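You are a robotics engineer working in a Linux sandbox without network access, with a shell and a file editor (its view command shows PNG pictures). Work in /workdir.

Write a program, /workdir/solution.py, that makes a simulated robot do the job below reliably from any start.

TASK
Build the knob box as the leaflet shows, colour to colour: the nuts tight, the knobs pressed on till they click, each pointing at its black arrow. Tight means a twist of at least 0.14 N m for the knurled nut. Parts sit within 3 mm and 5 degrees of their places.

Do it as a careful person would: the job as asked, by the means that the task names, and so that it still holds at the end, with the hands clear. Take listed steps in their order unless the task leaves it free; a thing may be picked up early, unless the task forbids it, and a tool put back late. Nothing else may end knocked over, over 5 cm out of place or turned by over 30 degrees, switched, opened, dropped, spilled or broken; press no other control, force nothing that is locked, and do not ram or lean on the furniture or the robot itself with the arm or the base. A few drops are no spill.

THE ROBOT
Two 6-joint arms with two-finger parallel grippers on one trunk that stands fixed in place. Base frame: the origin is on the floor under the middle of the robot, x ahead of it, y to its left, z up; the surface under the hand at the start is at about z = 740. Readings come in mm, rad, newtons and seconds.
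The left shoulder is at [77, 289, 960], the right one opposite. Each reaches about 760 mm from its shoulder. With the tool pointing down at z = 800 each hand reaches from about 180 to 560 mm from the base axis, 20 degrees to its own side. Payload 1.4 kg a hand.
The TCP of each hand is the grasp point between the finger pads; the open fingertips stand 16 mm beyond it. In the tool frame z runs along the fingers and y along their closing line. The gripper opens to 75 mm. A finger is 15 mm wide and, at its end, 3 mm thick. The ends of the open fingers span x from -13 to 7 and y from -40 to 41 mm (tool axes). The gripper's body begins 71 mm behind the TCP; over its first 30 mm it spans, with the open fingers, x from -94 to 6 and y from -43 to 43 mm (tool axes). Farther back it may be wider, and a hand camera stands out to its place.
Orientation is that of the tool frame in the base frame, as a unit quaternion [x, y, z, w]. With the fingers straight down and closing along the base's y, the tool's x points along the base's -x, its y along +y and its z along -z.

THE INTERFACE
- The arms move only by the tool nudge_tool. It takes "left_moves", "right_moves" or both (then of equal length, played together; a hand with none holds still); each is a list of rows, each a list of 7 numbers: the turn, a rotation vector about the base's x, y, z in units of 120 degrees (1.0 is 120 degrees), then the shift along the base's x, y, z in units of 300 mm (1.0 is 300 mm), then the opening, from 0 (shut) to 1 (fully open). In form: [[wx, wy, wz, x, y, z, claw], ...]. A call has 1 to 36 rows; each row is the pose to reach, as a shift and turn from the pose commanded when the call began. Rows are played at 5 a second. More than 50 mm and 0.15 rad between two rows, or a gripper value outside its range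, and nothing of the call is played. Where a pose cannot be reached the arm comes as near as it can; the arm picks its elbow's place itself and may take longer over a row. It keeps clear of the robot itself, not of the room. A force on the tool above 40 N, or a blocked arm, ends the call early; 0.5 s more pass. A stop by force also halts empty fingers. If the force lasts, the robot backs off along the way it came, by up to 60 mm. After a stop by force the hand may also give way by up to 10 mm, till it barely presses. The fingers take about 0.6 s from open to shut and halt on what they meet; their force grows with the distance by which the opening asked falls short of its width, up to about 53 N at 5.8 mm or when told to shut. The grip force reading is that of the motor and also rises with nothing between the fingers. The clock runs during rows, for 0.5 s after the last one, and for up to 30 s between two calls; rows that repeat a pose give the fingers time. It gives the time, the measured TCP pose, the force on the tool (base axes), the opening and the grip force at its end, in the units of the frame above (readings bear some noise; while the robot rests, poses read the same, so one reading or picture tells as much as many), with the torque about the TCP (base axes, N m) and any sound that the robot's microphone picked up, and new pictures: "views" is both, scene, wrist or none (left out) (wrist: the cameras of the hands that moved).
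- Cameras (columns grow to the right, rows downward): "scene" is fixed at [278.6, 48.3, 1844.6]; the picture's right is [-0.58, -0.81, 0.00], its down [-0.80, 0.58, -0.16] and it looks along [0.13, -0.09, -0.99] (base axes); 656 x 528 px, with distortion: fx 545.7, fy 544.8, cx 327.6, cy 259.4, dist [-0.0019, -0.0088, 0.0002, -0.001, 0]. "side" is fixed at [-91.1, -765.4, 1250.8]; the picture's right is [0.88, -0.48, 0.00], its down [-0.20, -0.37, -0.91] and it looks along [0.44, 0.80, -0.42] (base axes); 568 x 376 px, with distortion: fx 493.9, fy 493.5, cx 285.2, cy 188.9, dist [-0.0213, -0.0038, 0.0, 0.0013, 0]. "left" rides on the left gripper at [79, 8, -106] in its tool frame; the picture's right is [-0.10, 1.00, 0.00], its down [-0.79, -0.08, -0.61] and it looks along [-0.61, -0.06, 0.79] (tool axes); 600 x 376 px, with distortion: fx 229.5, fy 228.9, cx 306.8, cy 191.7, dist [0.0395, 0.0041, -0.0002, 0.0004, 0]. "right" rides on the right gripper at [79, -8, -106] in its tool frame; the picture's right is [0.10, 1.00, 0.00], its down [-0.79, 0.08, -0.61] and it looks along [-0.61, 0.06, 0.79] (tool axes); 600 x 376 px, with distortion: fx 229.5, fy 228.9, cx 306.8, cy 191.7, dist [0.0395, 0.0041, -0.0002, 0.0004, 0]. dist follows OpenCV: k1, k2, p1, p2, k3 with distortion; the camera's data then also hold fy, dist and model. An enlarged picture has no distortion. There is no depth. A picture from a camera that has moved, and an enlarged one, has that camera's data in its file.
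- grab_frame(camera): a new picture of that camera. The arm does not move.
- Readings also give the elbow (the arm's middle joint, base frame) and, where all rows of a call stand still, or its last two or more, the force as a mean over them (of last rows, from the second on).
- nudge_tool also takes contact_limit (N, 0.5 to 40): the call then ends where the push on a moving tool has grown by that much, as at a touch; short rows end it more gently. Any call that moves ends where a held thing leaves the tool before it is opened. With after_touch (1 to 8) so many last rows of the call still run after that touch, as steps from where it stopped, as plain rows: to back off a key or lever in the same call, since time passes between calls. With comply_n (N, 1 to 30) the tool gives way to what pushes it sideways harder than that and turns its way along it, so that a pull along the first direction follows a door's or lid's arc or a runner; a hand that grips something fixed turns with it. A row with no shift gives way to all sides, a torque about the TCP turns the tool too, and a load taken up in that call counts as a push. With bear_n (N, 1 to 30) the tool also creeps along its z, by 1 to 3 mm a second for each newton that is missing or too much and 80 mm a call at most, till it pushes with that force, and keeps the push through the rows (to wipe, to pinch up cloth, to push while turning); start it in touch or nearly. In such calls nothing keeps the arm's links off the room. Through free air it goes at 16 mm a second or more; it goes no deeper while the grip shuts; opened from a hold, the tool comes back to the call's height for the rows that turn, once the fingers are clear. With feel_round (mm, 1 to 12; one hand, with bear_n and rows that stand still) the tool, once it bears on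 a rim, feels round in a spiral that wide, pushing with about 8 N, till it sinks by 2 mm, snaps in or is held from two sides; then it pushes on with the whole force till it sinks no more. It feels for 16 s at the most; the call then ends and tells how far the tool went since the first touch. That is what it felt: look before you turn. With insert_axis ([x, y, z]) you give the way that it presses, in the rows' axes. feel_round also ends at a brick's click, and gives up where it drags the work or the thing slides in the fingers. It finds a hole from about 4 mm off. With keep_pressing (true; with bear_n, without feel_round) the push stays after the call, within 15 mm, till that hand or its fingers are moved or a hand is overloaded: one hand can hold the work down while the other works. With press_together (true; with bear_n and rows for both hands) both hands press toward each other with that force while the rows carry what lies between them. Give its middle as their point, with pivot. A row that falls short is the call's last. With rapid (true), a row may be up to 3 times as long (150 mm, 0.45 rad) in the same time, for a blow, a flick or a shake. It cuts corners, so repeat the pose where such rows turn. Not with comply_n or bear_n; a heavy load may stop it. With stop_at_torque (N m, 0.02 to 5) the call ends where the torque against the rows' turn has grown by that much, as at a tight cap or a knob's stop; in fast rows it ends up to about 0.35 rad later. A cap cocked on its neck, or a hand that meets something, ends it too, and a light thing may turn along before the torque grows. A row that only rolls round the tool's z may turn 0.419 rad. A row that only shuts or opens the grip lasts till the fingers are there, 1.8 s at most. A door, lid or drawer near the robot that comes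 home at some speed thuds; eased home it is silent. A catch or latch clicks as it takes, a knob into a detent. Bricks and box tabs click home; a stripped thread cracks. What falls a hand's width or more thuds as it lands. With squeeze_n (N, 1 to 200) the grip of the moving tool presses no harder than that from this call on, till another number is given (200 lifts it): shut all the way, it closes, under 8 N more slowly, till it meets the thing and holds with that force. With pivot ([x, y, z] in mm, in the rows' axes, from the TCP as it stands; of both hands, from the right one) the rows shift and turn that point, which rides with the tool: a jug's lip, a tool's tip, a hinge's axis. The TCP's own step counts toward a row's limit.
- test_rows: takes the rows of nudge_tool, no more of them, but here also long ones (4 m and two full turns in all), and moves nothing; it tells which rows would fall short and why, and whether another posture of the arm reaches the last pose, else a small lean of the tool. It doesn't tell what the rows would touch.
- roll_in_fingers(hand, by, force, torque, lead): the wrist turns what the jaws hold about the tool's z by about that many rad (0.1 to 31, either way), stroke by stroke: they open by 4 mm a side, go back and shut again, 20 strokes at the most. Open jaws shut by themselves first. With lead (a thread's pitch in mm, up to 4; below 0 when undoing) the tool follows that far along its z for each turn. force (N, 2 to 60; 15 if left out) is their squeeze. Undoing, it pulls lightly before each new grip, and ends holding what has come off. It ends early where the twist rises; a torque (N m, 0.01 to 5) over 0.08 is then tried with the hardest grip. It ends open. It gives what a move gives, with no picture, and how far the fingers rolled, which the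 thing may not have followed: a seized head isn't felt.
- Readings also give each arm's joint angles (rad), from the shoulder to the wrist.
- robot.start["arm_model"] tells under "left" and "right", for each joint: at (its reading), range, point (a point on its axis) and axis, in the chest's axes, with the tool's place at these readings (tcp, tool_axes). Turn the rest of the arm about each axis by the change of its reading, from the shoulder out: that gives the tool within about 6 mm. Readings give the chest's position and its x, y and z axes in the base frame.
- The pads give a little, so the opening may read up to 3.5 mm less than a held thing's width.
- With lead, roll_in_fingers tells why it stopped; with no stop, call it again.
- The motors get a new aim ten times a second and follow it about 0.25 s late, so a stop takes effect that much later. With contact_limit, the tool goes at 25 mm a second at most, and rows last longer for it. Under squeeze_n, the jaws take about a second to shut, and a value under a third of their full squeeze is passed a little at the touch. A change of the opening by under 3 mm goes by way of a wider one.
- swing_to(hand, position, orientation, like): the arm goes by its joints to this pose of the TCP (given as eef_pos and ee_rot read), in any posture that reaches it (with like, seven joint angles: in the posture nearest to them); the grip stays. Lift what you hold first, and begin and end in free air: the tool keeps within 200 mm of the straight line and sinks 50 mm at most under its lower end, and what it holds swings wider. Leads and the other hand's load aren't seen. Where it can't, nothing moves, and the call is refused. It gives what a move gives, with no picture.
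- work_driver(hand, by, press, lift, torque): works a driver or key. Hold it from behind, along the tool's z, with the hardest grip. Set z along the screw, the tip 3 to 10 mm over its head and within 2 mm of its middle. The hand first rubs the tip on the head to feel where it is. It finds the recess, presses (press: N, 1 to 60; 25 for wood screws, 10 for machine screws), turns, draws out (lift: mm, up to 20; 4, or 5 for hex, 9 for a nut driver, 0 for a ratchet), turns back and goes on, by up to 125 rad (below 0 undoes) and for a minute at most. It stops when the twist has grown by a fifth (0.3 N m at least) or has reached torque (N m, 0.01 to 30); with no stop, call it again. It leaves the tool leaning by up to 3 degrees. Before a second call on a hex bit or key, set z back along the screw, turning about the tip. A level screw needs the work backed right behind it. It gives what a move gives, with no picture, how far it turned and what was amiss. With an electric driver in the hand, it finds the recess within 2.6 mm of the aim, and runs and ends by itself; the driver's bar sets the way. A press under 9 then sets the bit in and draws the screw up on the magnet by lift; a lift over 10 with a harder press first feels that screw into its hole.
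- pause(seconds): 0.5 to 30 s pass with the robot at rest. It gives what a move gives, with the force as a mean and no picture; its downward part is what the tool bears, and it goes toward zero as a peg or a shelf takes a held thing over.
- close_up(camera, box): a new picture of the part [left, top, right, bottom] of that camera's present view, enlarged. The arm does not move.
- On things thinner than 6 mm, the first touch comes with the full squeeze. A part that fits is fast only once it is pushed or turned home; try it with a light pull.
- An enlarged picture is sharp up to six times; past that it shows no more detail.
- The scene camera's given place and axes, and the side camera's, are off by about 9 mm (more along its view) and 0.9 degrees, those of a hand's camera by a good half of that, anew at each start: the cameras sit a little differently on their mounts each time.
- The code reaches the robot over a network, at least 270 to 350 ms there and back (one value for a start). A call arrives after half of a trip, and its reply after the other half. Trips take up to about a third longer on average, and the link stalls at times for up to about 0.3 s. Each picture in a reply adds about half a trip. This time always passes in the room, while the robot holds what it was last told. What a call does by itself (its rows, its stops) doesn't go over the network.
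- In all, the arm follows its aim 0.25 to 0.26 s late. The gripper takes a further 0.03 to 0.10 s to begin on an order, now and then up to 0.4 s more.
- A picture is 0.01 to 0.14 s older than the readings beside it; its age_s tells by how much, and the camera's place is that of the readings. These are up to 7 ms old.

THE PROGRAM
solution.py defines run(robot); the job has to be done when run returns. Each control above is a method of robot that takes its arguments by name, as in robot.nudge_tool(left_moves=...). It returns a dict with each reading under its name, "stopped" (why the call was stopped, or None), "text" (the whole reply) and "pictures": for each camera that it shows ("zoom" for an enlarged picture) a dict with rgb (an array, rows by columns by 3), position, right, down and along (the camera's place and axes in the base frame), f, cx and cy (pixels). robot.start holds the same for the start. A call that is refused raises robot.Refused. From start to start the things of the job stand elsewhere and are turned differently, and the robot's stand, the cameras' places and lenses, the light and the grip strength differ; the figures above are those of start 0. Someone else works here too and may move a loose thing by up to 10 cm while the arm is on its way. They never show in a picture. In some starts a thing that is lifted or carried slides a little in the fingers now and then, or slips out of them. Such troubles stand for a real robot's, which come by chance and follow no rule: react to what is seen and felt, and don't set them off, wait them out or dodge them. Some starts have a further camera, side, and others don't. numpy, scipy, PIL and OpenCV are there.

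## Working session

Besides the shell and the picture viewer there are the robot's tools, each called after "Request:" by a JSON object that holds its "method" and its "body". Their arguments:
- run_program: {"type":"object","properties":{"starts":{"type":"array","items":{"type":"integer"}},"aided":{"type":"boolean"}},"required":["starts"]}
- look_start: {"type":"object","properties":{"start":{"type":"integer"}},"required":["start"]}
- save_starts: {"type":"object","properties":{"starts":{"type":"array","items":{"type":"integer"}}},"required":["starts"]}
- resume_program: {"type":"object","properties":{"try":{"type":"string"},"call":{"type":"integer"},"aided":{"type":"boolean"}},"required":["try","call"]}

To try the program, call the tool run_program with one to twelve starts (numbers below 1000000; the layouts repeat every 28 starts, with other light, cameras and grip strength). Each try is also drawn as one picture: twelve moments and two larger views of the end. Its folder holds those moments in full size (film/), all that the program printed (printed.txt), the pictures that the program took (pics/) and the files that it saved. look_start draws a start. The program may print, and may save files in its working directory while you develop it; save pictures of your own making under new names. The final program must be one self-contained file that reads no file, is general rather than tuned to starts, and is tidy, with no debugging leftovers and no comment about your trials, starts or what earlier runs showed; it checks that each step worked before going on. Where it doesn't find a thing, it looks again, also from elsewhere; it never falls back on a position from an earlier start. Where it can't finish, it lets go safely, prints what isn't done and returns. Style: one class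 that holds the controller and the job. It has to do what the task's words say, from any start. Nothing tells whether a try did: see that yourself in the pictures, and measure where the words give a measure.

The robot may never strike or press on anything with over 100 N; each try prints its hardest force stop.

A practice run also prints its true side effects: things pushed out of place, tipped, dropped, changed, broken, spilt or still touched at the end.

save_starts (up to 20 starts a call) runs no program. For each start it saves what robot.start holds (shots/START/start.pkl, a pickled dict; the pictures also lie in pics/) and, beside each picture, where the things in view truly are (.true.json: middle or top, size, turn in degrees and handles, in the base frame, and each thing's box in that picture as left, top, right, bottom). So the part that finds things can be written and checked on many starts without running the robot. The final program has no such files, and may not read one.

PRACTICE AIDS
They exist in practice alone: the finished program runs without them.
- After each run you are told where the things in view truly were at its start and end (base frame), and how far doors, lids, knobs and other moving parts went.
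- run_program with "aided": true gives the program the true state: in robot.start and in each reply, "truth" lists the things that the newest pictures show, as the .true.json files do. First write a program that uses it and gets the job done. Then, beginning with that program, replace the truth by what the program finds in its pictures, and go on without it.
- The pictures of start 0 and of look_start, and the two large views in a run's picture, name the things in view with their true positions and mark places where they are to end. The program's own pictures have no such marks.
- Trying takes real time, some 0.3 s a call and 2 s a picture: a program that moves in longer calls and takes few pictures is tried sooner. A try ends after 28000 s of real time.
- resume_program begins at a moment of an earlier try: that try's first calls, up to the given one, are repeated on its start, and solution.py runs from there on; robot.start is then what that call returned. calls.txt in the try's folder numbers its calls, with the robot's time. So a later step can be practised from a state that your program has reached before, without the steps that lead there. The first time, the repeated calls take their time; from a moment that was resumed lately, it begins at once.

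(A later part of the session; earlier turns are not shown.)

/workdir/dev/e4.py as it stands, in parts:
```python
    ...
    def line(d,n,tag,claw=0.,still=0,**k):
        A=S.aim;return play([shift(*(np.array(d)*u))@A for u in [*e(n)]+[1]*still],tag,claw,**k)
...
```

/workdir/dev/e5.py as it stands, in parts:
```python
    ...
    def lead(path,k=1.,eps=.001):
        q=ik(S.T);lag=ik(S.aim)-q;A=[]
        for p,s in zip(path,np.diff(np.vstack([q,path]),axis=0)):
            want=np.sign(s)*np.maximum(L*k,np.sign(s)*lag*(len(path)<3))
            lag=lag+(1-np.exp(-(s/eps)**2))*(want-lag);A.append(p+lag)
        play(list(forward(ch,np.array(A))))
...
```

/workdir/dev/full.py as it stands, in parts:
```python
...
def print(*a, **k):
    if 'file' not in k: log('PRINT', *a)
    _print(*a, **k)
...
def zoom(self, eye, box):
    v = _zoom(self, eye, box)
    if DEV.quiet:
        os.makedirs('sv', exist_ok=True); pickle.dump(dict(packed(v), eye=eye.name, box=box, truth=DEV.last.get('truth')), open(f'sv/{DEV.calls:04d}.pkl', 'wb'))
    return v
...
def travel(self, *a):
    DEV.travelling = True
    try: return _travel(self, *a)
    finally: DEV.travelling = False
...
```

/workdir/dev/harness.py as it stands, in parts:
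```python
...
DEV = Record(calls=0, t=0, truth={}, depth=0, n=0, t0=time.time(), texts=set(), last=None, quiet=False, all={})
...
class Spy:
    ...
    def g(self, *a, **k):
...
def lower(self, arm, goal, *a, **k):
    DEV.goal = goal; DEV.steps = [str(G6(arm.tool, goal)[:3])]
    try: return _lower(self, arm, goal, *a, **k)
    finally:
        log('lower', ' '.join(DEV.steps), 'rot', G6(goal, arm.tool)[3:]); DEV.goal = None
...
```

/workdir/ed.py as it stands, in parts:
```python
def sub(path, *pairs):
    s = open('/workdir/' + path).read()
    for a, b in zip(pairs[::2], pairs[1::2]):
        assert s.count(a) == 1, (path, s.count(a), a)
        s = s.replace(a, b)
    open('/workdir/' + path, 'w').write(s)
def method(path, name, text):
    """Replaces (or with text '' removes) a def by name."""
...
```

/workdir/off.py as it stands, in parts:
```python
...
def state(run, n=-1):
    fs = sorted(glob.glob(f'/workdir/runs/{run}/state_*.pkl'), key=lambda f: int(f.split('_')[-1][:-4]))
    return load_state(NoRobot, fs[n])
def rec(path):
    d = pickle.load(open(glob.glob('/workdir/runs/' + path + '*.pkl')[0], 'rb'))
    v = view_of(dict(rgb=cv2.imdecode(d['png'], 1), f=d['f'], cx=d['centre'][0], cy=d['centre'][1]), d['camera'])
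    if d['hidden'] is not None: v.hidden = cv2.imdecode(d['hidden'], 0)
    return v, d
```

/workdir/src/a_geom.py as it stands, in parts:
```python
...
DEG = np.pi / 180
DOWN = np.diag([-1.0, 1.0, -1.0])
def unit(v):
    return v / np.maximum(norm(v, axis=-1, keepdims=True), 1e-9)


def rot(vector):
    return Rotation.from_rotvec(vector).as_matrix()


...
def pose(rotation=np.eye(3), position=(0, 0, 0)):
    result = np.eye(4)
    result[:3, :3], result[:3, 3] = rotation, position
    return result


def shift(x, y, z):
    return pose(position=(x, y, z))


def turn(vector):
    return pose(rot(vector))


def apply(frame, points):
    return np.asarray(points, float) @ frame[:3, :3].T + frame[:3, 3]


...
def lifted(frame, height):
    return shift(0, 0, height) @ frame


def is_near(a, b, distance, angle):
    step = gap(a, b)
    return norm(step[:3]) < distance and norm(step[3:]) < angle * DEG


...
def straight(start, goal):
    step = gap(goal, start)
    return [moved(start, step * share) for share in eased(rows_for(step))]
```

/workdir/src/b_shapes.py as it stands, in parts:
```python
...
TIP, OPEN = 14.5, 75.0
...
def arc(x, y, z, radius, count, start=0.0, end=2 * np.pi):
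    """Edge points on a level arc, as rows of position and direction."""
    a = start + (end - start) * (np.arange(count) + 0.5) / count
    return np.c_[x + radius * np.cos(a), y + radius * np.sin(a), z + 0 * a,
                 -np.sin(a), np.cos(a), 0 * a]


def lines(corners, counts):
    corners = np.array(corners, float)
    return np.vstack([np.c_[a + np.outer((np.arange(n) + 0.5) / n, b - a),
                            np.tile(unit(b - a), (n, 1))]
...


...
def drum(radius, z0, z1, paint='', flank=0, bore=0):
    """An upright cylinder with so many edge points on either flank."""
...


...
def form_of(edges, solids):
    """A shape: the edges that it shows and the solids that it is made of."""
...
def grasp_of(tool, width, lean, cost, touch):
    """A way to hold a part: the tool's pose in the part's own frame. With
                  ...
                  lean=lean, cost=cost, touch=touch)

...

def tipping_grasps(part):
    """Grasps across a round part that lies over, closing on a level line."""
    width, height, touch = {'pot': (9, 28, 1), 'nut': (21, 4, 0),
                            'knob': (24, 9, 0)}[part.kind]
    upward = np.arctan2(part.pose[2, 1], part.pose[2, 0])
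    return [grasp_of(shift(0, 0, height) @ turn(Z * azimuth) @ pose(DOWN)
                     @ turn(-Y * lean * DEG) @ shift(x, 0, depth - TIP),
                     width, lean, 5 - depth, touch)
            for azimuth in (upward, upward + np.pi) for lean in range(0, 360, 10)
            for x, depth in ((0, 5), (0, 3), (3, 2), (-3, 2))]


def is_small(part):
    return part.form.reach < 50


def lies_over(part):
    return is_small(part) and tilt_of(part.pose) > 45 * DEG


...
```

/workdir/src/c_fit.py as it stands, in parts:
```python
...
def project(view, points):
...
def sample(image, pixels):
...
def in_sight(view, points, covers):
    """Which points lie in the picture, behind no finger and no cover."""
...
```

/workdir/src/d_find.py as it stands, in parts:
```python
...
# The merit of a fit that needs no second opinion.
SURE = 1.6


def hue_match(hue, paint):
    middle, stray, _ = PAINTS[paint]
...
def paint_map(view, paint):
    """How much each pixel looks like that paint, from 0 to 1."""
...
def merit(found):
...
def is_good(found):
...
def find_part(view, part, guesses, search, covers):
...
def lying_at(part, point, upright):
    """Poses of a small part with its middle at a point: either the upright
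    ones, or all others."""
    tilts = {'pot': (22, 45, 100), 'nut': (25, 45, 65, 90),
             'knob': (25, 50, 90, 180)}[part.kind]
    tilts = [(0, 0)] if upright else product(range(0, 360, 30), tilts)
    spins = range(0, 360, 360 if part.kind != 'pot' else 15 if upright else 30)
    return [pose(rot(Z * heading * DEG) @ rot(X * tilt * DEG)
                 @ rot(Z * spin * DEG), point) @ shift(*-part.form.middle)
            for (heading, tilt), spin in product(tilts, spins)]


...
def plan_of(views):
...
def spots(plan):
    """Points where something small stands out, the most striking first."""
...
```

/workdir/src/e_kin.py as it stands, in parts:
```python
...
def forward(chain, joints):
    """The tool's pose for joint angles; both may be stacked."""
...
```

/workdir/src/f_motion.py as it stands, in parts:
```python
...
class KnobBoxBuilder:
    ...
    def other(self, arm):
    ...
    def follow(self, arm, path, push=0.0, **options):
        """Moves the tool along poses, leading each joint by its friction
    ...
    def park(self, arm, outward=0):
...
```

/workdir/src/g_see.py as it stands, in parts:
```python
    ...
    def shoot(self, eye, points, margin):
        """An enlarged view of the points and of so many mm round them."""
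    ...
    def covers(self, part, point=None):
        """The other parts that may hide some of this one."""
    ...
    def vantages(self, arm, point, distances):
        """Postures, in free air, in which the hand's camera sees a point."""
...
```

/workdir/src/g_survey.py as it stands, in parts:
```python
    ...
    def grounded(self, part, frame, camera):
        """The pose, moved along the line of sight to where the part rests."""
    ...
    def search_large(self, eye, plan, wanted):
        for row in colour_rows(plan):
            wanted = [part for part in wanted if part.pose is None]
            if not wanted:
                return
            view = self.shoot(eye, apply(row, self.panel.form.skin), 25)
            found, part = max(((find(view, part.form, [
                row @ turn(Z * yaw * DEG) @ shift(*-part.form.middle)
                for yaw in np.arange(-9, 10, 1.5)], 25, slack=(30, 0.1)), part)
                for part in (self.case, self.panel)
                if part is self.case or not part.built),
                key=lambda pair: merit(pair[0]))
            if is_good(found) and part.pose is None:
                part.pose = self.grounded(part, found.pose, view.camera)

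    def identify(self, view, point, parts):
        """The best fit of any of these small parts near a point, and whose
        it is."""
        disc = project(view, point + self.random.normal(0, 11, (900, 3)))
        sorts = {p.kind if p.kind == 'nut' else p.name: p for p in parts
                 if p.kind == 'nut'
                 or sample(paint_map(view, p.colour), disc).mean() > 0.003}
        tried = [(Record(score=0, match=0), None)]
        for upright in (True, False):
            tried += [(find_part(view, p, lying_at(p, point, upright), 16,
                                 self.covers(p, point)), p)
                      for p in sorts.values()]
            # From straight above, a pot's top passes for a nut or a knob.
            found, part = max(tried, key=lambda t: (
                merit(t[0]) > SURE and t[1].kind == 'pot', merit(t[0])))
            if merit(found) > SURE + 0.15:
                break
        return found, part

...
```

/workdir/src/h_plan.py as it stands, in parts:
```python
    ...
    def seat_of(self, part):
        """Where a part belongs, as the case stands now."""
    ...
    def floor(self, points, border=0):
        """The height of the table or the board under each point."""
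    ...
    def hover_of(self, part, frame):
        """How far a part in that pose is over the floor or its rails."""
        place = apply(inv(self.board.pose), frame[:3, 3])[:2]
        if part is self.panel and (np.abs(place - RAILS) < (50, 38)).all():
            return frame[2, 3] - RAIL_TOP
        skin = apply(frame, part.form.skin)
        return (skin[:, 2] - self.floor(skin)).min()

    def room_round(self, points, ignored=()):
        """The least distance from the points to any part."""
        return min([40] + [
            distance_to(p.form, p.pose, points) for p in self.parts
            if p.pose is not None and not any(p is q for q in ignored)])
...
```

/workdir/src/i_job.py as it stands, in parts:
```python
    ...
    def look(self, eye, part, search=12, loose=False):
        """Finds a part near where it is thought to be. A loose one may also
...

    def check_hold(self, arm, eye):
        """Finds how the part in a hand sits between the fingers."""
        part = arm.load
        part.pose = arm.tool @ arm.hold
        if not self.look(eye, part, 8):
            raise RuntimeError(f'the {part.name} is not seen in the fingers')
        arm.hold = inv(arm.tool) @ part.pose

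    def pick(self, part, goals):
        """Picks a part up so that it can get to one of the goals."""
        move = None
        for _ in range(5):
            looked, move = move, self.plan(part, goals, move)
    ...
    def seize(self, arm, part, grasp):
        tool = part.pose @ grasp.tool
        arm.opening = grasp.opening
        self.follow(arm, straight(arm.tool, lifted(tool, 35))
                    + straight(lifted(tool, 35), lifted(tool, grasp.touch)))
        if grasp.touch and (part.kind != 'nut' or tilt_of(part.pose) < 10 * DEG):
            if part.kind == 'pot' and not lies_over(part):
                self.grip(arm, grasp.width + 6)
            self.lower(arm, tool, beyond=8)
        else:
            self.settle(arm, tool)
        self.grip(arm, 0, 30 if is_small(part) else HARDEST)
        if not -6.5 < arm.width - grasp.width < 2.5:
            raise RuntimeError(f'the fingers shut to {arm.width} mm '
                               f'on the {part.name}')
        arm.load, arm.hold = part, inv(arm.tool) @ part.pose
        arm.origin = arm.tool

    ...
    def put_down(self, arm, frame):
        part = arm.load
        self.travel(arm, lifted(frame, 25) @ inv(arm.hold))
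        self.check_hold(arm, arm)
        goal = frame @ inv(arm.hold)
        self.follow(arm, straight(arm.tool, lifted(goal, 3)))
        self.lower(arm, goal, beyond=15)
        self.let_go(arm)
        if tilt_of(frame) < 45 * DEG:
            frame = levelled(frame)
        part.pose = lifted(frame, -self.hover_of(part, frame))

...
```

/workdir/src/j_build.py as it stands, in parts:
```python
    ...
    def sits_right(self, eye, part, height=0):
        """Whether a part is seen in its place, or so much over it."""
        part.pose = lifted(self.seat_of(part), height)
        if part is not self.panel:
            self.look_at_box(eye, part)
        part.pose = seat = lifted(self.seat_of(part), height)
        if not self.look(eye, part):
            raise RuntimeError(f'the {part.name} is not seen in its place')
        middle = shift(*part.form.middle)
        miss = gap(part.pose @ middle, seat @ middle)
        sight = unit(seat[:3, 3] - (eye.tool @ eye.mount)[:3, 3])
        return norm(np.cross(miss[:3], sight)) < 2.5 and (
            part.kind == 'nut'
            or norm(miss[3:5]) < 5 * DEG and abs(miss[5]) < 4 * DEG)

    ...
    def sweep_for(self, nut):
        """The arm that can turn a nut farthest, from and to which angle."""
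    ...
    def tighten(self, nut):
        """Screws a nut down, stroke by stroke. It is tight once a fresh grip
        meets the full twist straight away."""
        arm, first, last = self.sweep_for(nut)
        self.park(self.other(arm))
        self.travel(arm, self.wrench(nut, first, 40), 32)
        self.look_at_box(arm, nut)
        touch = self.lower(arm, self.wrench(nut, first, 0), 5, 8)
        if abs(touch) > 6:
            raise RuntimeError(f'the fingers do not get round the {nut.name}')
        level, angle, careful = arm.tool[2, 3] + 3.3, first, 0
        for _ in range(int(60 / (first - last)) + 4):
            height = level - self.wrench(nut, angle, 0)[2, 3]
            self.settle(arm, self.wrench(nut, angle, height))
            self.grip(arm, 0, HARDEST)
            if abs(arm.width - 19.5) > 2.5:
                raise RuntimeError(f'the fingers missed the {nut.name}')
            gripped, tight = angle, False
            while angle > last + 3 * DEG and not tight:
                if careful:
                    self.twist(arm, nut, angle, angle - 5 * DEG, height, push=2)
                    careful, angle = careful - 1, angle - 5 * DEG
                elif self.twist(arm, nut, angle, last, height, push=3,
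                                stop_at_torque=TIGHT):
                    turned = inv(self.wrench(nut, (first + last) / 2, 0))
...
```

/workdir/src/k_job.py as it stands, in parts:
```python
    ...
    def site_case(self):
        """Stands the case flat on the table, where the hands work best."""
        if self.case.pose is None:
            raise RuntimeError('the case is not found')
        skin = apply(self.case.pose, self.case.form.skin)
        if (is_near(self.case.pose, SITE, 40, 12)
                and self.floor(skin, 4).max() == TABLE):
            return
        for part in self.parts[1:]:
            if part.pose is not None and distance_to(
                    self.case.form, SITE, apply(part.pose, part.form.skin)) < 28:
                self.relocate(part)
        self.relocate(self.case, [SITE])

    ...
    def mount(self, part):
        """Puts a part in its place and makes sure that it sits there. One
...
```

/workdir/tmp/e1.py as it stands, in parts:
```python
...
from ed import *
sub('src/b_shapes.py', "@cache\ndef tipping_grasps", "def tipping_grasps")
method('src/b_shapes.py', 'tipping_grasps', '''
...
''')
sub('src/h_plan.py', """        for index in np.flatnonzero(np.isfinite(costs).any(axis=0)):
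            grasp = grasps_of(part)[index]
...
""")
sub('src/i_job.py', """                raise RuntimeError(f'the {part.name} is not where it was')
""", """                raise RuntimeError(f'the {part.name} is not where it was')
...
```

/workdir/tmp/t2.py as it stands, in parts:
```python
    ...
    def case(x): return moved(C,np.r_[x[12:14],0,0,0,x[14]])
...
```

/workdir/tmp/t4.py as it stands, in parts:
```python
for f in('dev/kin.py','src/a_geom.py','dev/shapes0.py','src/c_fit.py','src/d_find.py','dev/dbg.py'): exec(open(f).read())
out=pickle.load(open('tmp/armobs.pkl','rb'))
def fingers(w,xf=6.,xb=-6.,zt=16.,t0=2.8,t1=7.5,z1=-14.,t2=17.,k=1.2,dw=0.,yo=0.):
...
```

View /workdir/tmp/m.jpg

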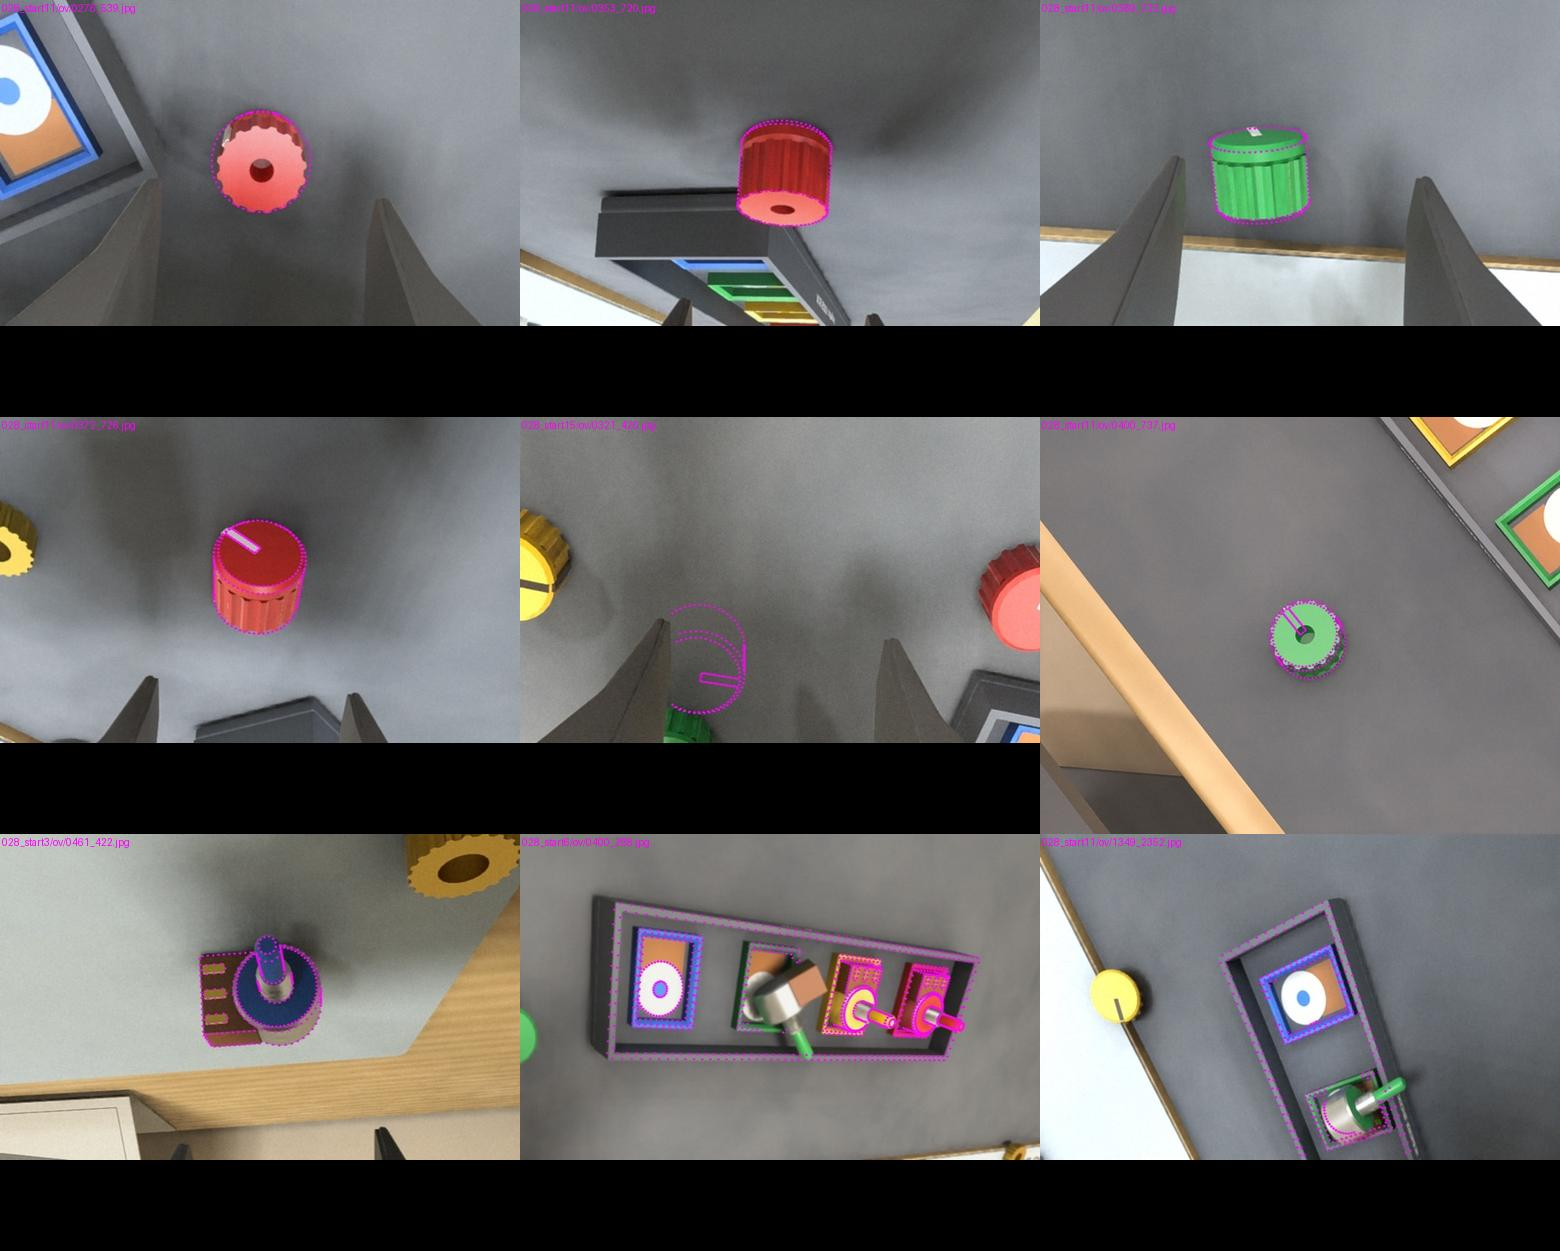

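```bash
cd /workdir && export OMP_NUM_THREADS=1 OPENBLAS_NUM_THREADS=1 && python3 - <<'E'
from ed import *
method('src/b_shapes.py','tipping_grasps','''
def tipping_grasps(part):
    """Grasps across a round part that lies over, closing on a level line."""
    azimuth = np.arctan2(part.pose[2, 1], part.pose[2, 0])
    upward, across, _ = (part.form.skin @ rot(Z * azimuth)).T
    low, high = np.sort(across[upward > -5])[[0, -1]]
    # Width, its middle, height on the part's axis, cost and touch.
    holds = [(round(high - low), (low + high) / 2, part.form.high[0, 2] / 2, 6, 0)]
    if part.kind == 'pot':
        holds.append((9, 0, 30, 0, 1))
    return [grasp_of(turn(Z * azimuth) @ shift(0, middle, height) @ turn(Z * flip)
                     @ pose(DOWN) @ turn(-Y * lean * DEG)
                     @ shift(x, 0, depth - TIP), width, lean, cost + 5 - depth, touch)
            for width, middle, height, cost, touch in holds
            for flip in (0, np.pi) for lean in range(0, 360, 10)
            for x, depth in ((0, 5), (0, 3), (3, 2), (-3, 2))]
''')
sub('src/d_find.py',"'pot': (22, 45, 100)","'pot': (22, 45, 72, 100)")
sub('src/h_plan.py','''        """How far a part in that pose is over the floor or its rails."""''','''        """How far a part in that pose is over what would bear it."""''',
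'''        skin = apply(frame, part.form.skin)
        return (skin[:, 2] - self.floor(skin)).min()''','''        skin = apply(frame, part.form.skin)
        for large, top in ((self.panel, 3), (self.case, 12 + 14 * self.panel.built)):
            if is_small(part) and large.pose is not None:
                local = apply(inv(large.pose), skin)
                if (np.abs(local.mean(axis=0)) < large.form.high[0])[:2].all():
                    return local[:, 2].min() - top
        return (skin[:, 2] - self.floor(skin)).min()''')
sub('src/i_job.py','''            self.lower(arm, tool, beyond=8)
        else:''','''            tool = lifted(tool, self.lower(arm, tool, beyond=8) - 1)
            if not is_near(arm.tool, tool, 3.5, 5):
                self.follow(arm, straight(arm.tool, tool))
        else:''',
'''        self.travel(arm, lifted(frame, 25) @ inv(arm.hold))
        self.check_hold(arm, arm)
        goal = frame @ inv(arm.hold)
        self.follow(arm, straight(arm.tool, lifted(goal, 3)))
''','''        goal = frame @ inv(arm.hold)
        self.travel(arm, lifted(goal, 25))
        self.follow(arm, straight(arm.tool, lifted(goal, 6)))
''')
method('src/i_job.py','check_hold','''
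    def check_hold(self, arm, eye):
        """Finds how the part in a hand sits between the fingers."""
        part = arm.load
        for angle in (0, 20, -20):
            part.pose = (arm.tool @ shift(0, 0, TIP) @ turn(Y * angle * DEG)
                         @ shift(0, 0, -TIP) @ arm.hold)
            if self.look(eye, part, 10):
                arm.hold = inv(arm.tool) @ part.pose
                return
        raise RuntimeError(f'the {part.name} is not seen in the fingers')
''')
s=open('src/g_survey.py').read()
s=s[:s.index('    def identify(')]+'''    def identify(self, view, point, parts, sure):
        """Gives the best fit of any of these small parts near a point, and
        claims it if its merit is sure enough."""
        disc = project(view, point + self.random.normal(0, 11, (900, 3)))
        sorts = {p.kind if p.kind == 'nut' else p.name: p for p in parts
                 if p.kind == 'nut'
                 or sample(paint_map(view, p.colour), disc).mean() > 0.003}
        tried = [(Record(score=0, match=0), None)]
        for upright in (True, False):
            tried += [(find_part(view, p, lying_at(p, point, upright), 18,
                                 self.covers(p, point)), p)
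                      for p in sorts.values()]
            # From straight above, a pot's top passes for a nut or a knob.
            found, part = max(tried, key=lambda t: (
                merit(t[0]) > 1.3 and t[1].kind == 'pot', merit(t[0])))
            if merit(found) > SURE + 0.15:
                break
        view.slopes, view.paints = {}, {}
        found.part, found.point = part, point
        if is_good(found):
            found.pose = self.grounded(part, found.pose, view.camera)
            if merit(found) > sure:
                self.claim(part, found.pose)
        return found

    def is_vacant(self, point, margin):
        """Whether no small part is known to be at a point."""
        return self.room_round(point[None], [self.case, self.panel]) > margin and all(
            norm(point[:2] - self.seat_of(pot)[:2, 3]) > 12
            for pot in self.pots if pot.built and self.case.pose is not None)

    def claim(self, part, frame):
        if self.is_vacant(apply(frame, part.form.middle), 3):
            part.pose = frame

    def search_small(self, eye, plan, wanted):
        """Enlarges the spots of the plan. Gives the fits, the best first."""
        points = [point for point in spots(plan) if self.is_vacant(point, 6)
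                  and apply(inv(self.board.pose), point)[1] < 170]
        views, finds = [], []
        for point in sorted(points[:len(missing(wanted)) + 20],
                            key=lambda point: self.room_round(point[None]) < 6):
            if missing(wanted) and self.is_vacant(point, 6):
                views.append(next(
                    (v for v in views if in_sight(v, point + CROSS, []).all()),
                    None) or self.shoot(eye, point + CROSS, 10))
                finds.append(self.identify(views[-1], point, missing(wanted), SURE))
        return sorted(finds, key=merit, reverse=True)

    def inspect(self, leads, wanted, finds):
        """Takes a hand's camera to the best of the unsure fits, and adds what
        it sees there to the finds."""
        leads = [lead.point for lead in leads
                 if merit(lead) > 0.9 and self.is_vacant(lead.point, 6)
                 and abs(apply(inv(self.board.pose), lead.point)[0]) < 450
                 and all(norm(lead.point - f.point) > 15 for f in finds)]
        for point in leads[:len(missing(wanted)) + 2]:
            arm = self.arms[int(point[1] < 0)]
            postures = self.vantages(arm, point, (200, 260))
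            if missing(wanted) and len(postures) and self.is_vacant(point, 6):
                tools = forward(arm.chain, postures)
                slants = unit((tools @ arm.mount)[:, :3, 3] - point)[:, 2]
                self.park(self.other(arm))
                self.travel(arm, tools[np.argmin(
                    np.abs(slants - 0.87) + np.abs(postures[:, 5]) / 10)], OPEN)
                finds.append(self.identify(self.shoot(arm, point + CROSS, 20),
                                           point, missing(wanted), SURE - 0.15))

    def survey(self, wanted):
        """Finds loose parts anew. What the scene camera misses is sought
        with the arms elsewhere, and with the hands' cameras."""
        for part in wanted:
            part.pose = None
        small, finds = list(filter(is_small, wanted)), []
        for outward, eye in [(0, self.scene), (-180, self.scene),
                             *product((-180, 0), self.arms)]:
            if not missing(wanted):
                break
            for arm in self.arms:
                self.park(arm, outward)
            plan = plan_of([self.zoom(eye, np.r_[x, y, x + 0.52, y + 0.52])
                            for x, y in product((0, 0.48), repeat=2)])
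            self.search_large(eye, plan, [p for p in wanted if not is_small(p)])
            if missing(small):
                self.inspect(self.search_small(eye, plan, small), small, finds)
        for found in sorted(filter(is_good, finds), key=merit, reverse=True):
            for part in missing(small):
                if part is found.part or part.kind == found.part.kind == 'nut':
                    self.claim(part, found.pose)
'''
s=s.replace('''            wanted = [part for part in wanted if part.pose is None]
            if not wanted:
                return''','''            if not missing(wanted):
                return''')
open('src/g_survey.py','w').write(s)
sub('src/b_shapes.py','def lies_over(part):','def missing(parts):\n    return [part for part in parts if part.pose is None]\n\n\ndef lies_over(part):')
sub('src/d_find.py',"SURE = 1.6\n","SURE = 1.6\n# What a view of a small part has to show round it.\nCROSS = 32 * np.array([X, -X, Y, -Y])\n")
sub('src/j_build.py','''        """Whether a part is seen in its place, or so much over it."""''','''        """Whether a part is seen in its place, or up to so much over it."""''',
'''        return norm(np.cross(miss[:3], sight)) < 2.5 and (''','''        asides = np.cross(miss[:3] + np.linspace(0, height * Z), sight)
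        return norm(asides, axis=1).min() < 2.5 and (''',
'''        arm, first, last = self.sweep_for(nut)
''','''        if not nut.built:
            self.mount(nut)
        arm, first, last = self.sweep_for(nut)
''',
'''                raise RuntimeError(f'the fingers missed the {nut.name}')''','''                nut.built = False
                raise RuntimeError(f'the fingers missed the {nut.name}')''')
sub('src/k_job.py','''        for part in self.parts[1:]:
            steps.append((f'fitting the {part.name}', self.mount, part))
            if part.kind == 'nut':
                steps.append((f'tightening the {part.name}', self.tighten, part))
''','''        steps += [(f'fitting the {part.name}',
                   self.tighten if part.kind == 'nut' else self.mount, part)
                  for part in self.parts[1:]]
''')
E
cat > tmp/knob.py <<'E'
exec(open('/workdir/off.py').read())
b=state('028_start11',3); DEV.quiet=True
def form(colour,band,r0,bore):
    edges=[arc(0,0,z,r,56) for z,r in ((18,10.68),(16.6,11.82),(0,r0))]
    edges.append(lines([(-1.2,10.5,18.1),(-1.2,.9,18.1),(1.2,.9,18.1),(1.2,10.5,18.1)],[16,3,16]))
    if bore: edges.append(arc(0,0,0,bore,35))
    if band: edges.append(arc(0,0,band,11.8,56))
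    return form_of(edges,[drum(11.75,0,16.6,colour,14),drum(10.68,16,18,colour)])
for name in ('0274_532','0276_538','0353_719','0389_731','0372_725','0400_737'):
    v,d=rec('028_start11/ov/'+name); col=d['who'].split()[0]; out=[]
    for a in ((0,11.7,0),(0,11.7,3),(0,11.2,3),(13,11.2,3),(14,11.2,3),(15,11.2,3)):
        p=Record(kind='knob',colour=col,form=form(col,*a)); g=d['guesses'][0] if name<'03' else d['pose']
        rs=[find_part(v,p,[G],25,[]) for G in (g,g@shift(0,0,18)@turn(X*np.pi))]
        out.append('/'.join('%.2f+%.2f'%(r.score,r.match) for r in rs)+' z%.0f'%rs[0].pose[2,3])
    print(name,' | '.join(out))
v,d=rec('028_start11/ov/0389_731'); u=project(v,apply(d['pose'],[0,0,9])).astype(int); a=v.rgb[u[1]-75:u[1]+75,u[0]-75:u[0]+75]
v,d=rec('028_start11/ov/0372_725'); u=project(v,apply(d['pose'],[0,0,9])).astype(int); c=v.rgb[u[1]-75:u[1]+75,u[0]-75:u[0]+75]
cv2.imwrite('/workdir/tmp/m.png',cv2.resize(np.hstack([a,c])[...,::-1],None,fx=4,fy=4,interpolation=cv2.INTER_CUBIC))
E
python3 tmp/knob.py
```

```text
0274_532 0.67+0.67/0.47+0.53 z764 | 0.73+0.68/0.47+0.53 z764 | 0.66+0.68/0.41+0.47 z764 | 0.64+0.69/0.40+0.47 z764 | 0.66+0.70/0.41+0.46 z764 | 0.68+0.71/0.39+0.47 z764
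0276_538 0.64+0.99/0.50+0.84 z763 | 0.73+1.01/0.50+0.84 z764 | 0.71+1.00/0.45+0.77 z762 | 0.66+1.01/0.41+0.80 z763 | 0.68+1.02/0.40+0.79 z762 | 0.71+1.02/0.40+0.78 z762
0353_719 0.76+1.18/0.57+0.95 z759 | 0.81+1.16/0.57+0.95 z759 | 0.79+1.16/0.53+0.90 z759 | 0.77+1.13/0.48+0.85 z758 | 0.79+1.15/0.47+0.84 z759 | 0.71+1.12/0.47+0.84 z758
0389_731 0.66+0.96/0.79+0.94 z755 | 0.56+0.90/0.79+0.94 z755 | 0.57+0.91/0.77+0.92 z756 | 0.52+0.85/0.78+0.89 z756 | 0.52+0.85/0.77+0.92 z756 | 0.52+0.86/0.68+0.88 z756
0372_725 0.80+1.06/0.80+1.09 z753 | 0.80+1.06/0.62+0.94 z753 | 0.83+1.09/0.60+0.97 z754 | 0.79+1.05/0.54+0.94 z754 | 0.80+1.05/0.55+0.94 z754 | 0.78+1.06/0.57+0.96 z754
0400_737 0.50+0.91/0.64+1.05 z774 | 0.50+0.91/0.70+1.05 z774 | 0.44+0.84/0.68+1.06 z778 | 0.42+0.87/0.67+1.07 z775 | 0.42+0.82/0.68+1.07 z774 | 0.43+0.79/0.70+1.08 z771
```

```bash
cd /workdir && ls && wc -l src/* && cat mk build.sh lg && cat dev/harness.py dev/full.py
```

```text
build.sh
dev
dry.py
ed.py
lg
mk
mont.py
off.py
pics
runs
shots
solution.py
src
start0
surv.py
tmp
  113 src/a_geom.py
  271 src/b_shapes.py
  176 src/c_fit.py
  263 src/d_find.py
   88 src/e_kin.py
  219 src/f_motion.py
  195 src/g_see.py
  131 src/g_survey.py
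  140 src/h_plan.py
  151 src/i_job.py
  143 src/j_build.py
   99 src/k_job.py
 1989 total
#!/bin/sh
# [DROPS="'red pot',"] [SEED=n] [EXTRA=file] mk [STOP tag] [RESUME state file]
printf "STOP = '%s'\nRESUME = '/workdir/%s'\nDROPS = [%s]\nSEED = %s\n" "$1" "$2" "$DROPS" "${SEED:-0}" > dev/conf.py
./build.sh dev/harness.py dev/conf.py dev/full.py $EXTRA
#!/bin/sh
cat src/*.py "$@" > solution.py && python3 -c "import ast;ast.parse(open('solution.py').read())" && wc -l solution.py
#!/bin/sh
# lg RUN [cols]
cat runs/$1*/log.txt | sed 's/  */ /g; s/\[ /[/g; s/ \]/]/g' | cut -c1-${2:-260}


# ------------------------------------------------------------ dev harness
import pickle, time, os, sys, traceback
np.set_printoptions(precision=1, suppress=True, linewidth=200)
cv2.setNumThreads(1)
LOG = open('log.txt', 'w')
DEV = Record(calls=0, t=0, truth={}, depth=0, n=0, t0=time.time(), texts=set(), last=None, quiet=False, all={})
def log(*a): print(f'[{DEV.calls} {DEV.t:.0f}]' + ' ' * DEV.depth, *a, file=LOG, flush=True)
def P6(T): return f'{T[:3,3]} yaw{yaw_of(T)/DEG:.1f} tilt{tilt_of(T)/DEG:.1f}'
def G6(a, b): return gap(a, b) / [1, 1, 1, DEG, DEG, DEG]
class Spy:
    def __init__(s, robot):
        s._r = robot; s.start = robot.start; s.Refused = robot.Refused
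        s.take(robot.start)
    def take(s, r):
        DEV.t = r.get('t', DEV.t)
        if r.get('truth'): DEV.truth = r['truth']; DEV.all.update({(t['name'], tuple(t['centre'])): t for t in r['truth'] if kind_of(t)})
        DEV.last = r
    def __getattr__(s, name):
        def call(**k):
            try: r = getattr(s._r, name)(**k)
            except s.Refused as e:
                log('REFUSED', name, e); DEV.calls += 1; raise
            DEV.calls += 1; s.take(r)
            if name in ('close_up', 'grab_frame'):
                for l in r['text'].split('\n'):
                    if any(w in l for w in ('sound', 'click', 'crack', 'thud', 'heard')): log('SOUND', l[:200])
            else:
                notes = [l for l in r['text'].split('\n') if l and not l.startswith(('left_', 'right_', 't:', 'chest', 'left joints', 'right joints', 'truth', 'stops so'))]
                if notes: log('NOTE', name, str(notes)[:500])
            return r
        return call
def overlay(view, form, T, covers, name):
    im = view.rgb.copy()
    e = edges_from(form, apply(inv(T), view.camera[:3, 3])); Pts = apply(T, e[:, :3])
    for u in project(view, Pts[in_sight(view, Pts, [(form, T), *covers])]):
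        cv2.circle(im, (int(u[0] * 8), int(u[1] * 8)), 6, (255, 0, 255), -1, cv2.LINE_AA, 3)
    os.makedirs('ov', exist_ok=True); cv2.imwrite(f'ov/{name}.jpg', im[..., ::-1])
_find = find
def find(view, form, guesses, search, covers=(), *a, **k):
    t = time.process_time(); r = _find(view, form, guesses, search, covers, *a, **k); DEV.n += 1
    name = f'{DEV.calls:04d}_{DEV.n:03d}'
    if DEV.quiet: return r
    b = DEV.b; who = {id(p.form): p.name for p in [b.board, *b.parts]}
    log(f'find {name} {who.get(id(form))} s{r.score:.2f} m{r.match:.2f} n{r.count} d', G6(r.pose, guesses[0]), P6(r.pose), f'{time.process_time()-t:.1f}s')
    overlay(view, form, r.pose, covers, name)
    pickle.dump(dict(png=cv2.imencode('.png', view.rgb)[1], camera=view.camera, f=view.f, centre=view.centre, hidden=None if view.hidden is None else cv2.imencode('.png', view.hidden)[1],
        who=who.get(id(form)), guesses=guesses, search=search, covers=[(who.get(id(f)), T) for f, T in covers], a=a, k=k, built=[p.name for p in b.parts[1:] if p.built], pose=r.pose, score=r.score, match=r.match, truth=DEV.truth), open(f'ov/{name}.pkl', 'wb'))
    return r
def trace(name, after=None, quiet=False):
    f = getattr(KnobBoxBuilder, name)
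    def g(self, *a, **k):
        args = ' '.join(x.name if hasattr(x, 'name') else f'{x:.4g}' if isinstance(x, (int, float)) else '' for x in a)
        if not quiet: log(name, args)
        DEV.depth += 1
        try: r = f(self, *a, **k)
        except RuntimeError as e:
            if not getattr(e, 'told', 0): log('ERR', name, e); e.told = 1
            raise
        finally: DEV.depth -= 1
        if after: after(self, r, *a, **k)
        return r
    g.__name__ = name; setattr(KnobBoxBuilder, name, g)
def save_state(b, tag):
    d = {k: v for k, v in vars(b).items() if k not in ('robot', 'grasps')}
    pickle.dump((d, DEV.calls), open(f'state_{DEV.calls}.pkl', 'wb')); log('STATE', tag, f'real {time.time()-DEV.t0:.0f}s cpu {time.process_time():.0f}s')
def load_state(robot, path):
    b = DEV.b = KnobBoxBuilder.__new__(KnobBoxBuilder); d, DEV.calls = pickle.load(open(path, 'rb'))
    vars(b).update(d); b.robot = Spy(robot)
    for p in b.parts:
        f = globals()[p.kind + '_form']; p.form = f(p.colour) if p.kind in ('pot', 'knob') else f()
        p.seat = b.part_of(p.kind, p.form, p.colour).seat
    for p in b.parts[1:]:
        if p.built: b.add_to_box(p)
    for arm in b.arms: vars(arm).setdefault('strain', 0)
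    log('resumed at t', robot.start.get('t'))
    return b
trace('calibrate', lambda b, r, *a: log('CAL', [norm(np.reshape(b.misses_of(e), (-1, 6)), axis=1) for e in b.eyes], P6(b.board.pose)), True)
trace('plan', lambda b, r, part, *a: log('plan', part.name, r.arm.name, 'lean', r.grasp.lean, 'w', r.grasp.width, 'final', r.final, P6(r.goal)), True)
trace('travel', lambda b, r, arm, goal, *a: log('travel', arm.name, goal[:3, 3], 'miss', G6(goal, arm.tool)), True)
trace('grip', lambda b, r, arm, *a, **k: log('grip', arm.name, a, arm.width, 'F', arm.force), True)
_lower = KnobBoxBuilder.lower
def lower(self, arm, goal, *a, **k):
    DEV.goal = goal; DEV.steps = [str(G6(arm.tool, goal)[:3])]
    try: return _lower(self, arm, goal, *a, **k)
    finally:
        log('lower', ' '.join(DEV.steps), 'rot', G6(goal, arm.tool)[3:]); DEV.goal = None
KnobBoxBuilder.lower = lower; DEV.goal = None
trace('nudge', lambda b, r, arm, *a: DEV.steps.append('(%.1f %.1f z%.1f F%.0f)' % (*G6(arm.tool, DEV.goal)[:3], arm.force[2])) if DEV.goal is not None else 0, True)
for _n in ('pick', 'put_down', 'fit_in', 'calibrate', 'tighten', 'press', 'wiggle'): trace(_n)
trace('twist', lambda b, r, arm, nut, a0, a1, h, **k: log('twist %.0f %.0f' % (a0 / DEG, a1 / DEG), r, G6(arm.tool, b.wrench(nut, a1, 0))[:3], 'h %.1f' % h, arm.width, 'F', arm.force, 'T', arm.torque[2]), True)
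trace('settle', lambda b, r, arm, goal: log('settle', G6(arm.tool, goal)), True)
trace('sits_right', lambda b, r, eye, part, *a: log('SEAT', part.name, r, G6(part.pose, b.seat_of(part)), true_seat(part)), True)
def true_seat(part):
    c = [t for t in DEV.truth if kind_of(t) == 'case']; ts = [t for t in DEV.truth if kind_of(t) == part.kind]
    if not c or not ts: return ''
    S = truth_poses(dict(c[0], tilt=0))[0] @ shift(*part.seat); t = min(ts, key=lambda t: norm(t['centre'] - S[:3, 3]))
    return f"TRUE {G6(truth_poses(dict(t, tilt=0))[0], S)[[0, 1, 2, 5]]} tilt {t['tilt']}"
def kind_of(t):
    n = t['name']
    return 'board' if 'board' in n else 'case' if 'case' in n else 'panel' if 'panel' in n else 'pot' if 'potent' in n else 'nut' if 'nut' in n else 'knob' if n.endswith('knob') else None
def truth_poses(t):
    mid = {'board': [0, 0, 8.5], 'case': [0, 0, 11.5], 'panel': [0, 0, 1.5], 'pot': [0, -4.5, 20], 'nut': [0, 0, 4], 'knob': [0, 0, 9]}[kind_of(t)]
    out = []
    for a in (np.arange(0, 360, 15) * DEG if t['tilt'] else [0]):
        z = np.array([np.sin(t['tilt'] * DEG) * np.cos(a), np.sin(t['tilt'] * DEG) * np.sin(a), np.cos(t['tilt'] * DEG)])
        for R in ([swing(Z, z) @ rot(Z * t['yaw'] * DEG)] if t['tilt'] < 60 else [swing(Z, z) @ rot(Z * b) for b in np.arange(12) * 30 * DEG]):
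            out.append(pose(R, np.array(t['centre']) - R @ mid))
    return out
def tell_truth(*kinds):
    for t in DEV.truth:
        if kind_of(t) in kinds and (kind_of(t) in ('case', 'panel') or norm(np.array(t['centre']) - DEV.b.case.pose[:3, 3]) < 110): log('TRUE', {k: v for k, v in t.items() if k not in ('box', 'size')})
for _n in ('site_case', 'relocate', 'withdraw', 'watch', 'pull_nearer'): trace(_n)
trace('survey', lambda b, r, *a: log('SURVEY', '; '.join(f'{p.name} ' + ('NONE' if p.pose is None else '%.0f %.0f y%.0f t%.0f' % (*p.pose[:2, 3], yaw_of(p.pose) / DEG, tilt_of(p.pose) / DEG)) for p in a[0])))
_attempt = KnobBoxBuilder.attempt
def attempt(self, step, *a):
    tag = step.__name__ + ' ' + ' '.join(x.name for x in a if hasattr(x, 'name'))
    done = vars(self).setdefault('dev_done', [])
    if tag in done: return True
    if STOP and any(STOP in d for d in done) and 'withdraw' not in tag: return True
    log('STEP', tag); r = _attempt(self, step, *a)
    if r and 'withdraw' not in tag:
        done.append(tag)
        if DEV.last.get('left_eef_pos') is None or 1: self.note(self.robot.pause(seconds=0.5))
        save_state(self, tag)
    return r
KnobBoxBuilder.attempt = attempt
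_print = print
def print(*a, **k):
    if 'file' not in k: log('PRINT', *a)
    _print(*a, **k)
_survey = KnobBoxBuilder.survey
def survey(self, wanted):
    DEV.quiet = True; DEV.all = {}; c = DEV.calls
    try: _survey(self, wanted)
    finally: DEV.quiet = False
    out = []
    for t in DEV.all.values():
        ps = [p for p in wanted if p.kind == kind_of(t) and (p.kind == 'nut' or t['name'].startswith(p.colour))]
        if not ps or kind_of(t) == 'nut' and self.case.pose is not None and any(n.built and norm(self.seat_of(n)[:2, 3] - t['centre'][:2]) < 12 for n in self.nuts): continue
        e = lambda p: 999 if p.pose is None else norm(apply(p.pose, {'pot': [0, -4.5, 20]}.get(p.kind, p.form.middle)) - t['centre'])
        p = min(ps, key=e)
        if e(p) > 16 or abs(tilt_of(p.pose) / DEG - t['tilt']) > 20: out.append(f"BAD {t['name']} {t['centre']} t{t['tilt']} off {e(p):.0f}" + ('' if p.pose is None else f' t{tilt_of(p.pose) / DEG:.0f}'))
        elif t['tilt'] > 10: out.append(f"ok {p.name} {t['centre']} t{t['tilt']}")
    log('CHECK', DEV.calls - c, 'calls', '; '.join(out))
KnobBoxBuilder.survey = survey
def packed(view): return dict(png=cv2.imencode('.png', view.rgb)[1], camera=view.camera, f=view.f, centre=view.centre, hidden=None if view.hidden is None else cv2.imencode('.png', view.hidden)[1])
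_zoom = KnobBoxBuilder.zoom
def zoom(self, eye, box):
    v = _zoom(self, eye, box)
    if DEV.quiet:
        os.makedirs('sv', exist_ok=True); pickle.dump(dict(packed(v), eye=eye.name, box=box, truth=DEV.last.get('truth')), open(f'sv/{DEV.calls:04d}.pkl', 'wb'))
    return v
KnobBoxBuilder.zoom = zoom
class Dropper:
    """Lets the listed parts fall once, somewhere on their way."""
    def __init__(s, robot): s._r = robot; s.rng = np.random.default_rng(int(abs(robot.start['left_eef_pos'][0]) * 10) + SEED); s.left = list(DROPS)
    def __getattr__(s, name): return getattr(s._r, name)
    def nudge_tool(s, **k):
        arm = DEV.b.arms['right_moves' in k]; key = arm.name + '_moves'; rows = k[key]
        if not (arm.load and arm.load.name in s.left and len(rows) > 9 and DEV.travelling): return s._r.nudge_tool(**k)
        s.left.remove(arm.load.name); n = s.rng.integers(4, len(rows) - 1)
        rows = [list(r) for r in rows[:n + 4]]
        for r in rows[n:]: r[6] = min((arm.width + 6) / 75, 1)
        s._r.nudge_tool(**{key: rows}); r = dict(s._r.nudge_tool(**{key: [[0] * 7]}))
        log('DROPPED', arm.load.name, 'row', n, 'of', len(k[key]), r[arm.name + '_eef_pos']); r['stopped'] = 'dropped'; return r
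_travel = KnobBoxBuilder.travel
def travel(self, *a):
    DEV.travelling = True
    try: return _travel(self, *a)
    finally: DEV.travelling = False
KnobBoxBuilder.travel = travel; DEV.travelling = False
def run(robot):
    try:
        if robot.start.get('t', 0) > 1:
            b = load_state(robot, RESUME)
        else: b = DEV.b = KnobBoxBuilder(Spy(robot))
        b.robot = Dropper(b.robot); b.build()
    except Exception: log(traceback.format_exc())
    log('END')
```

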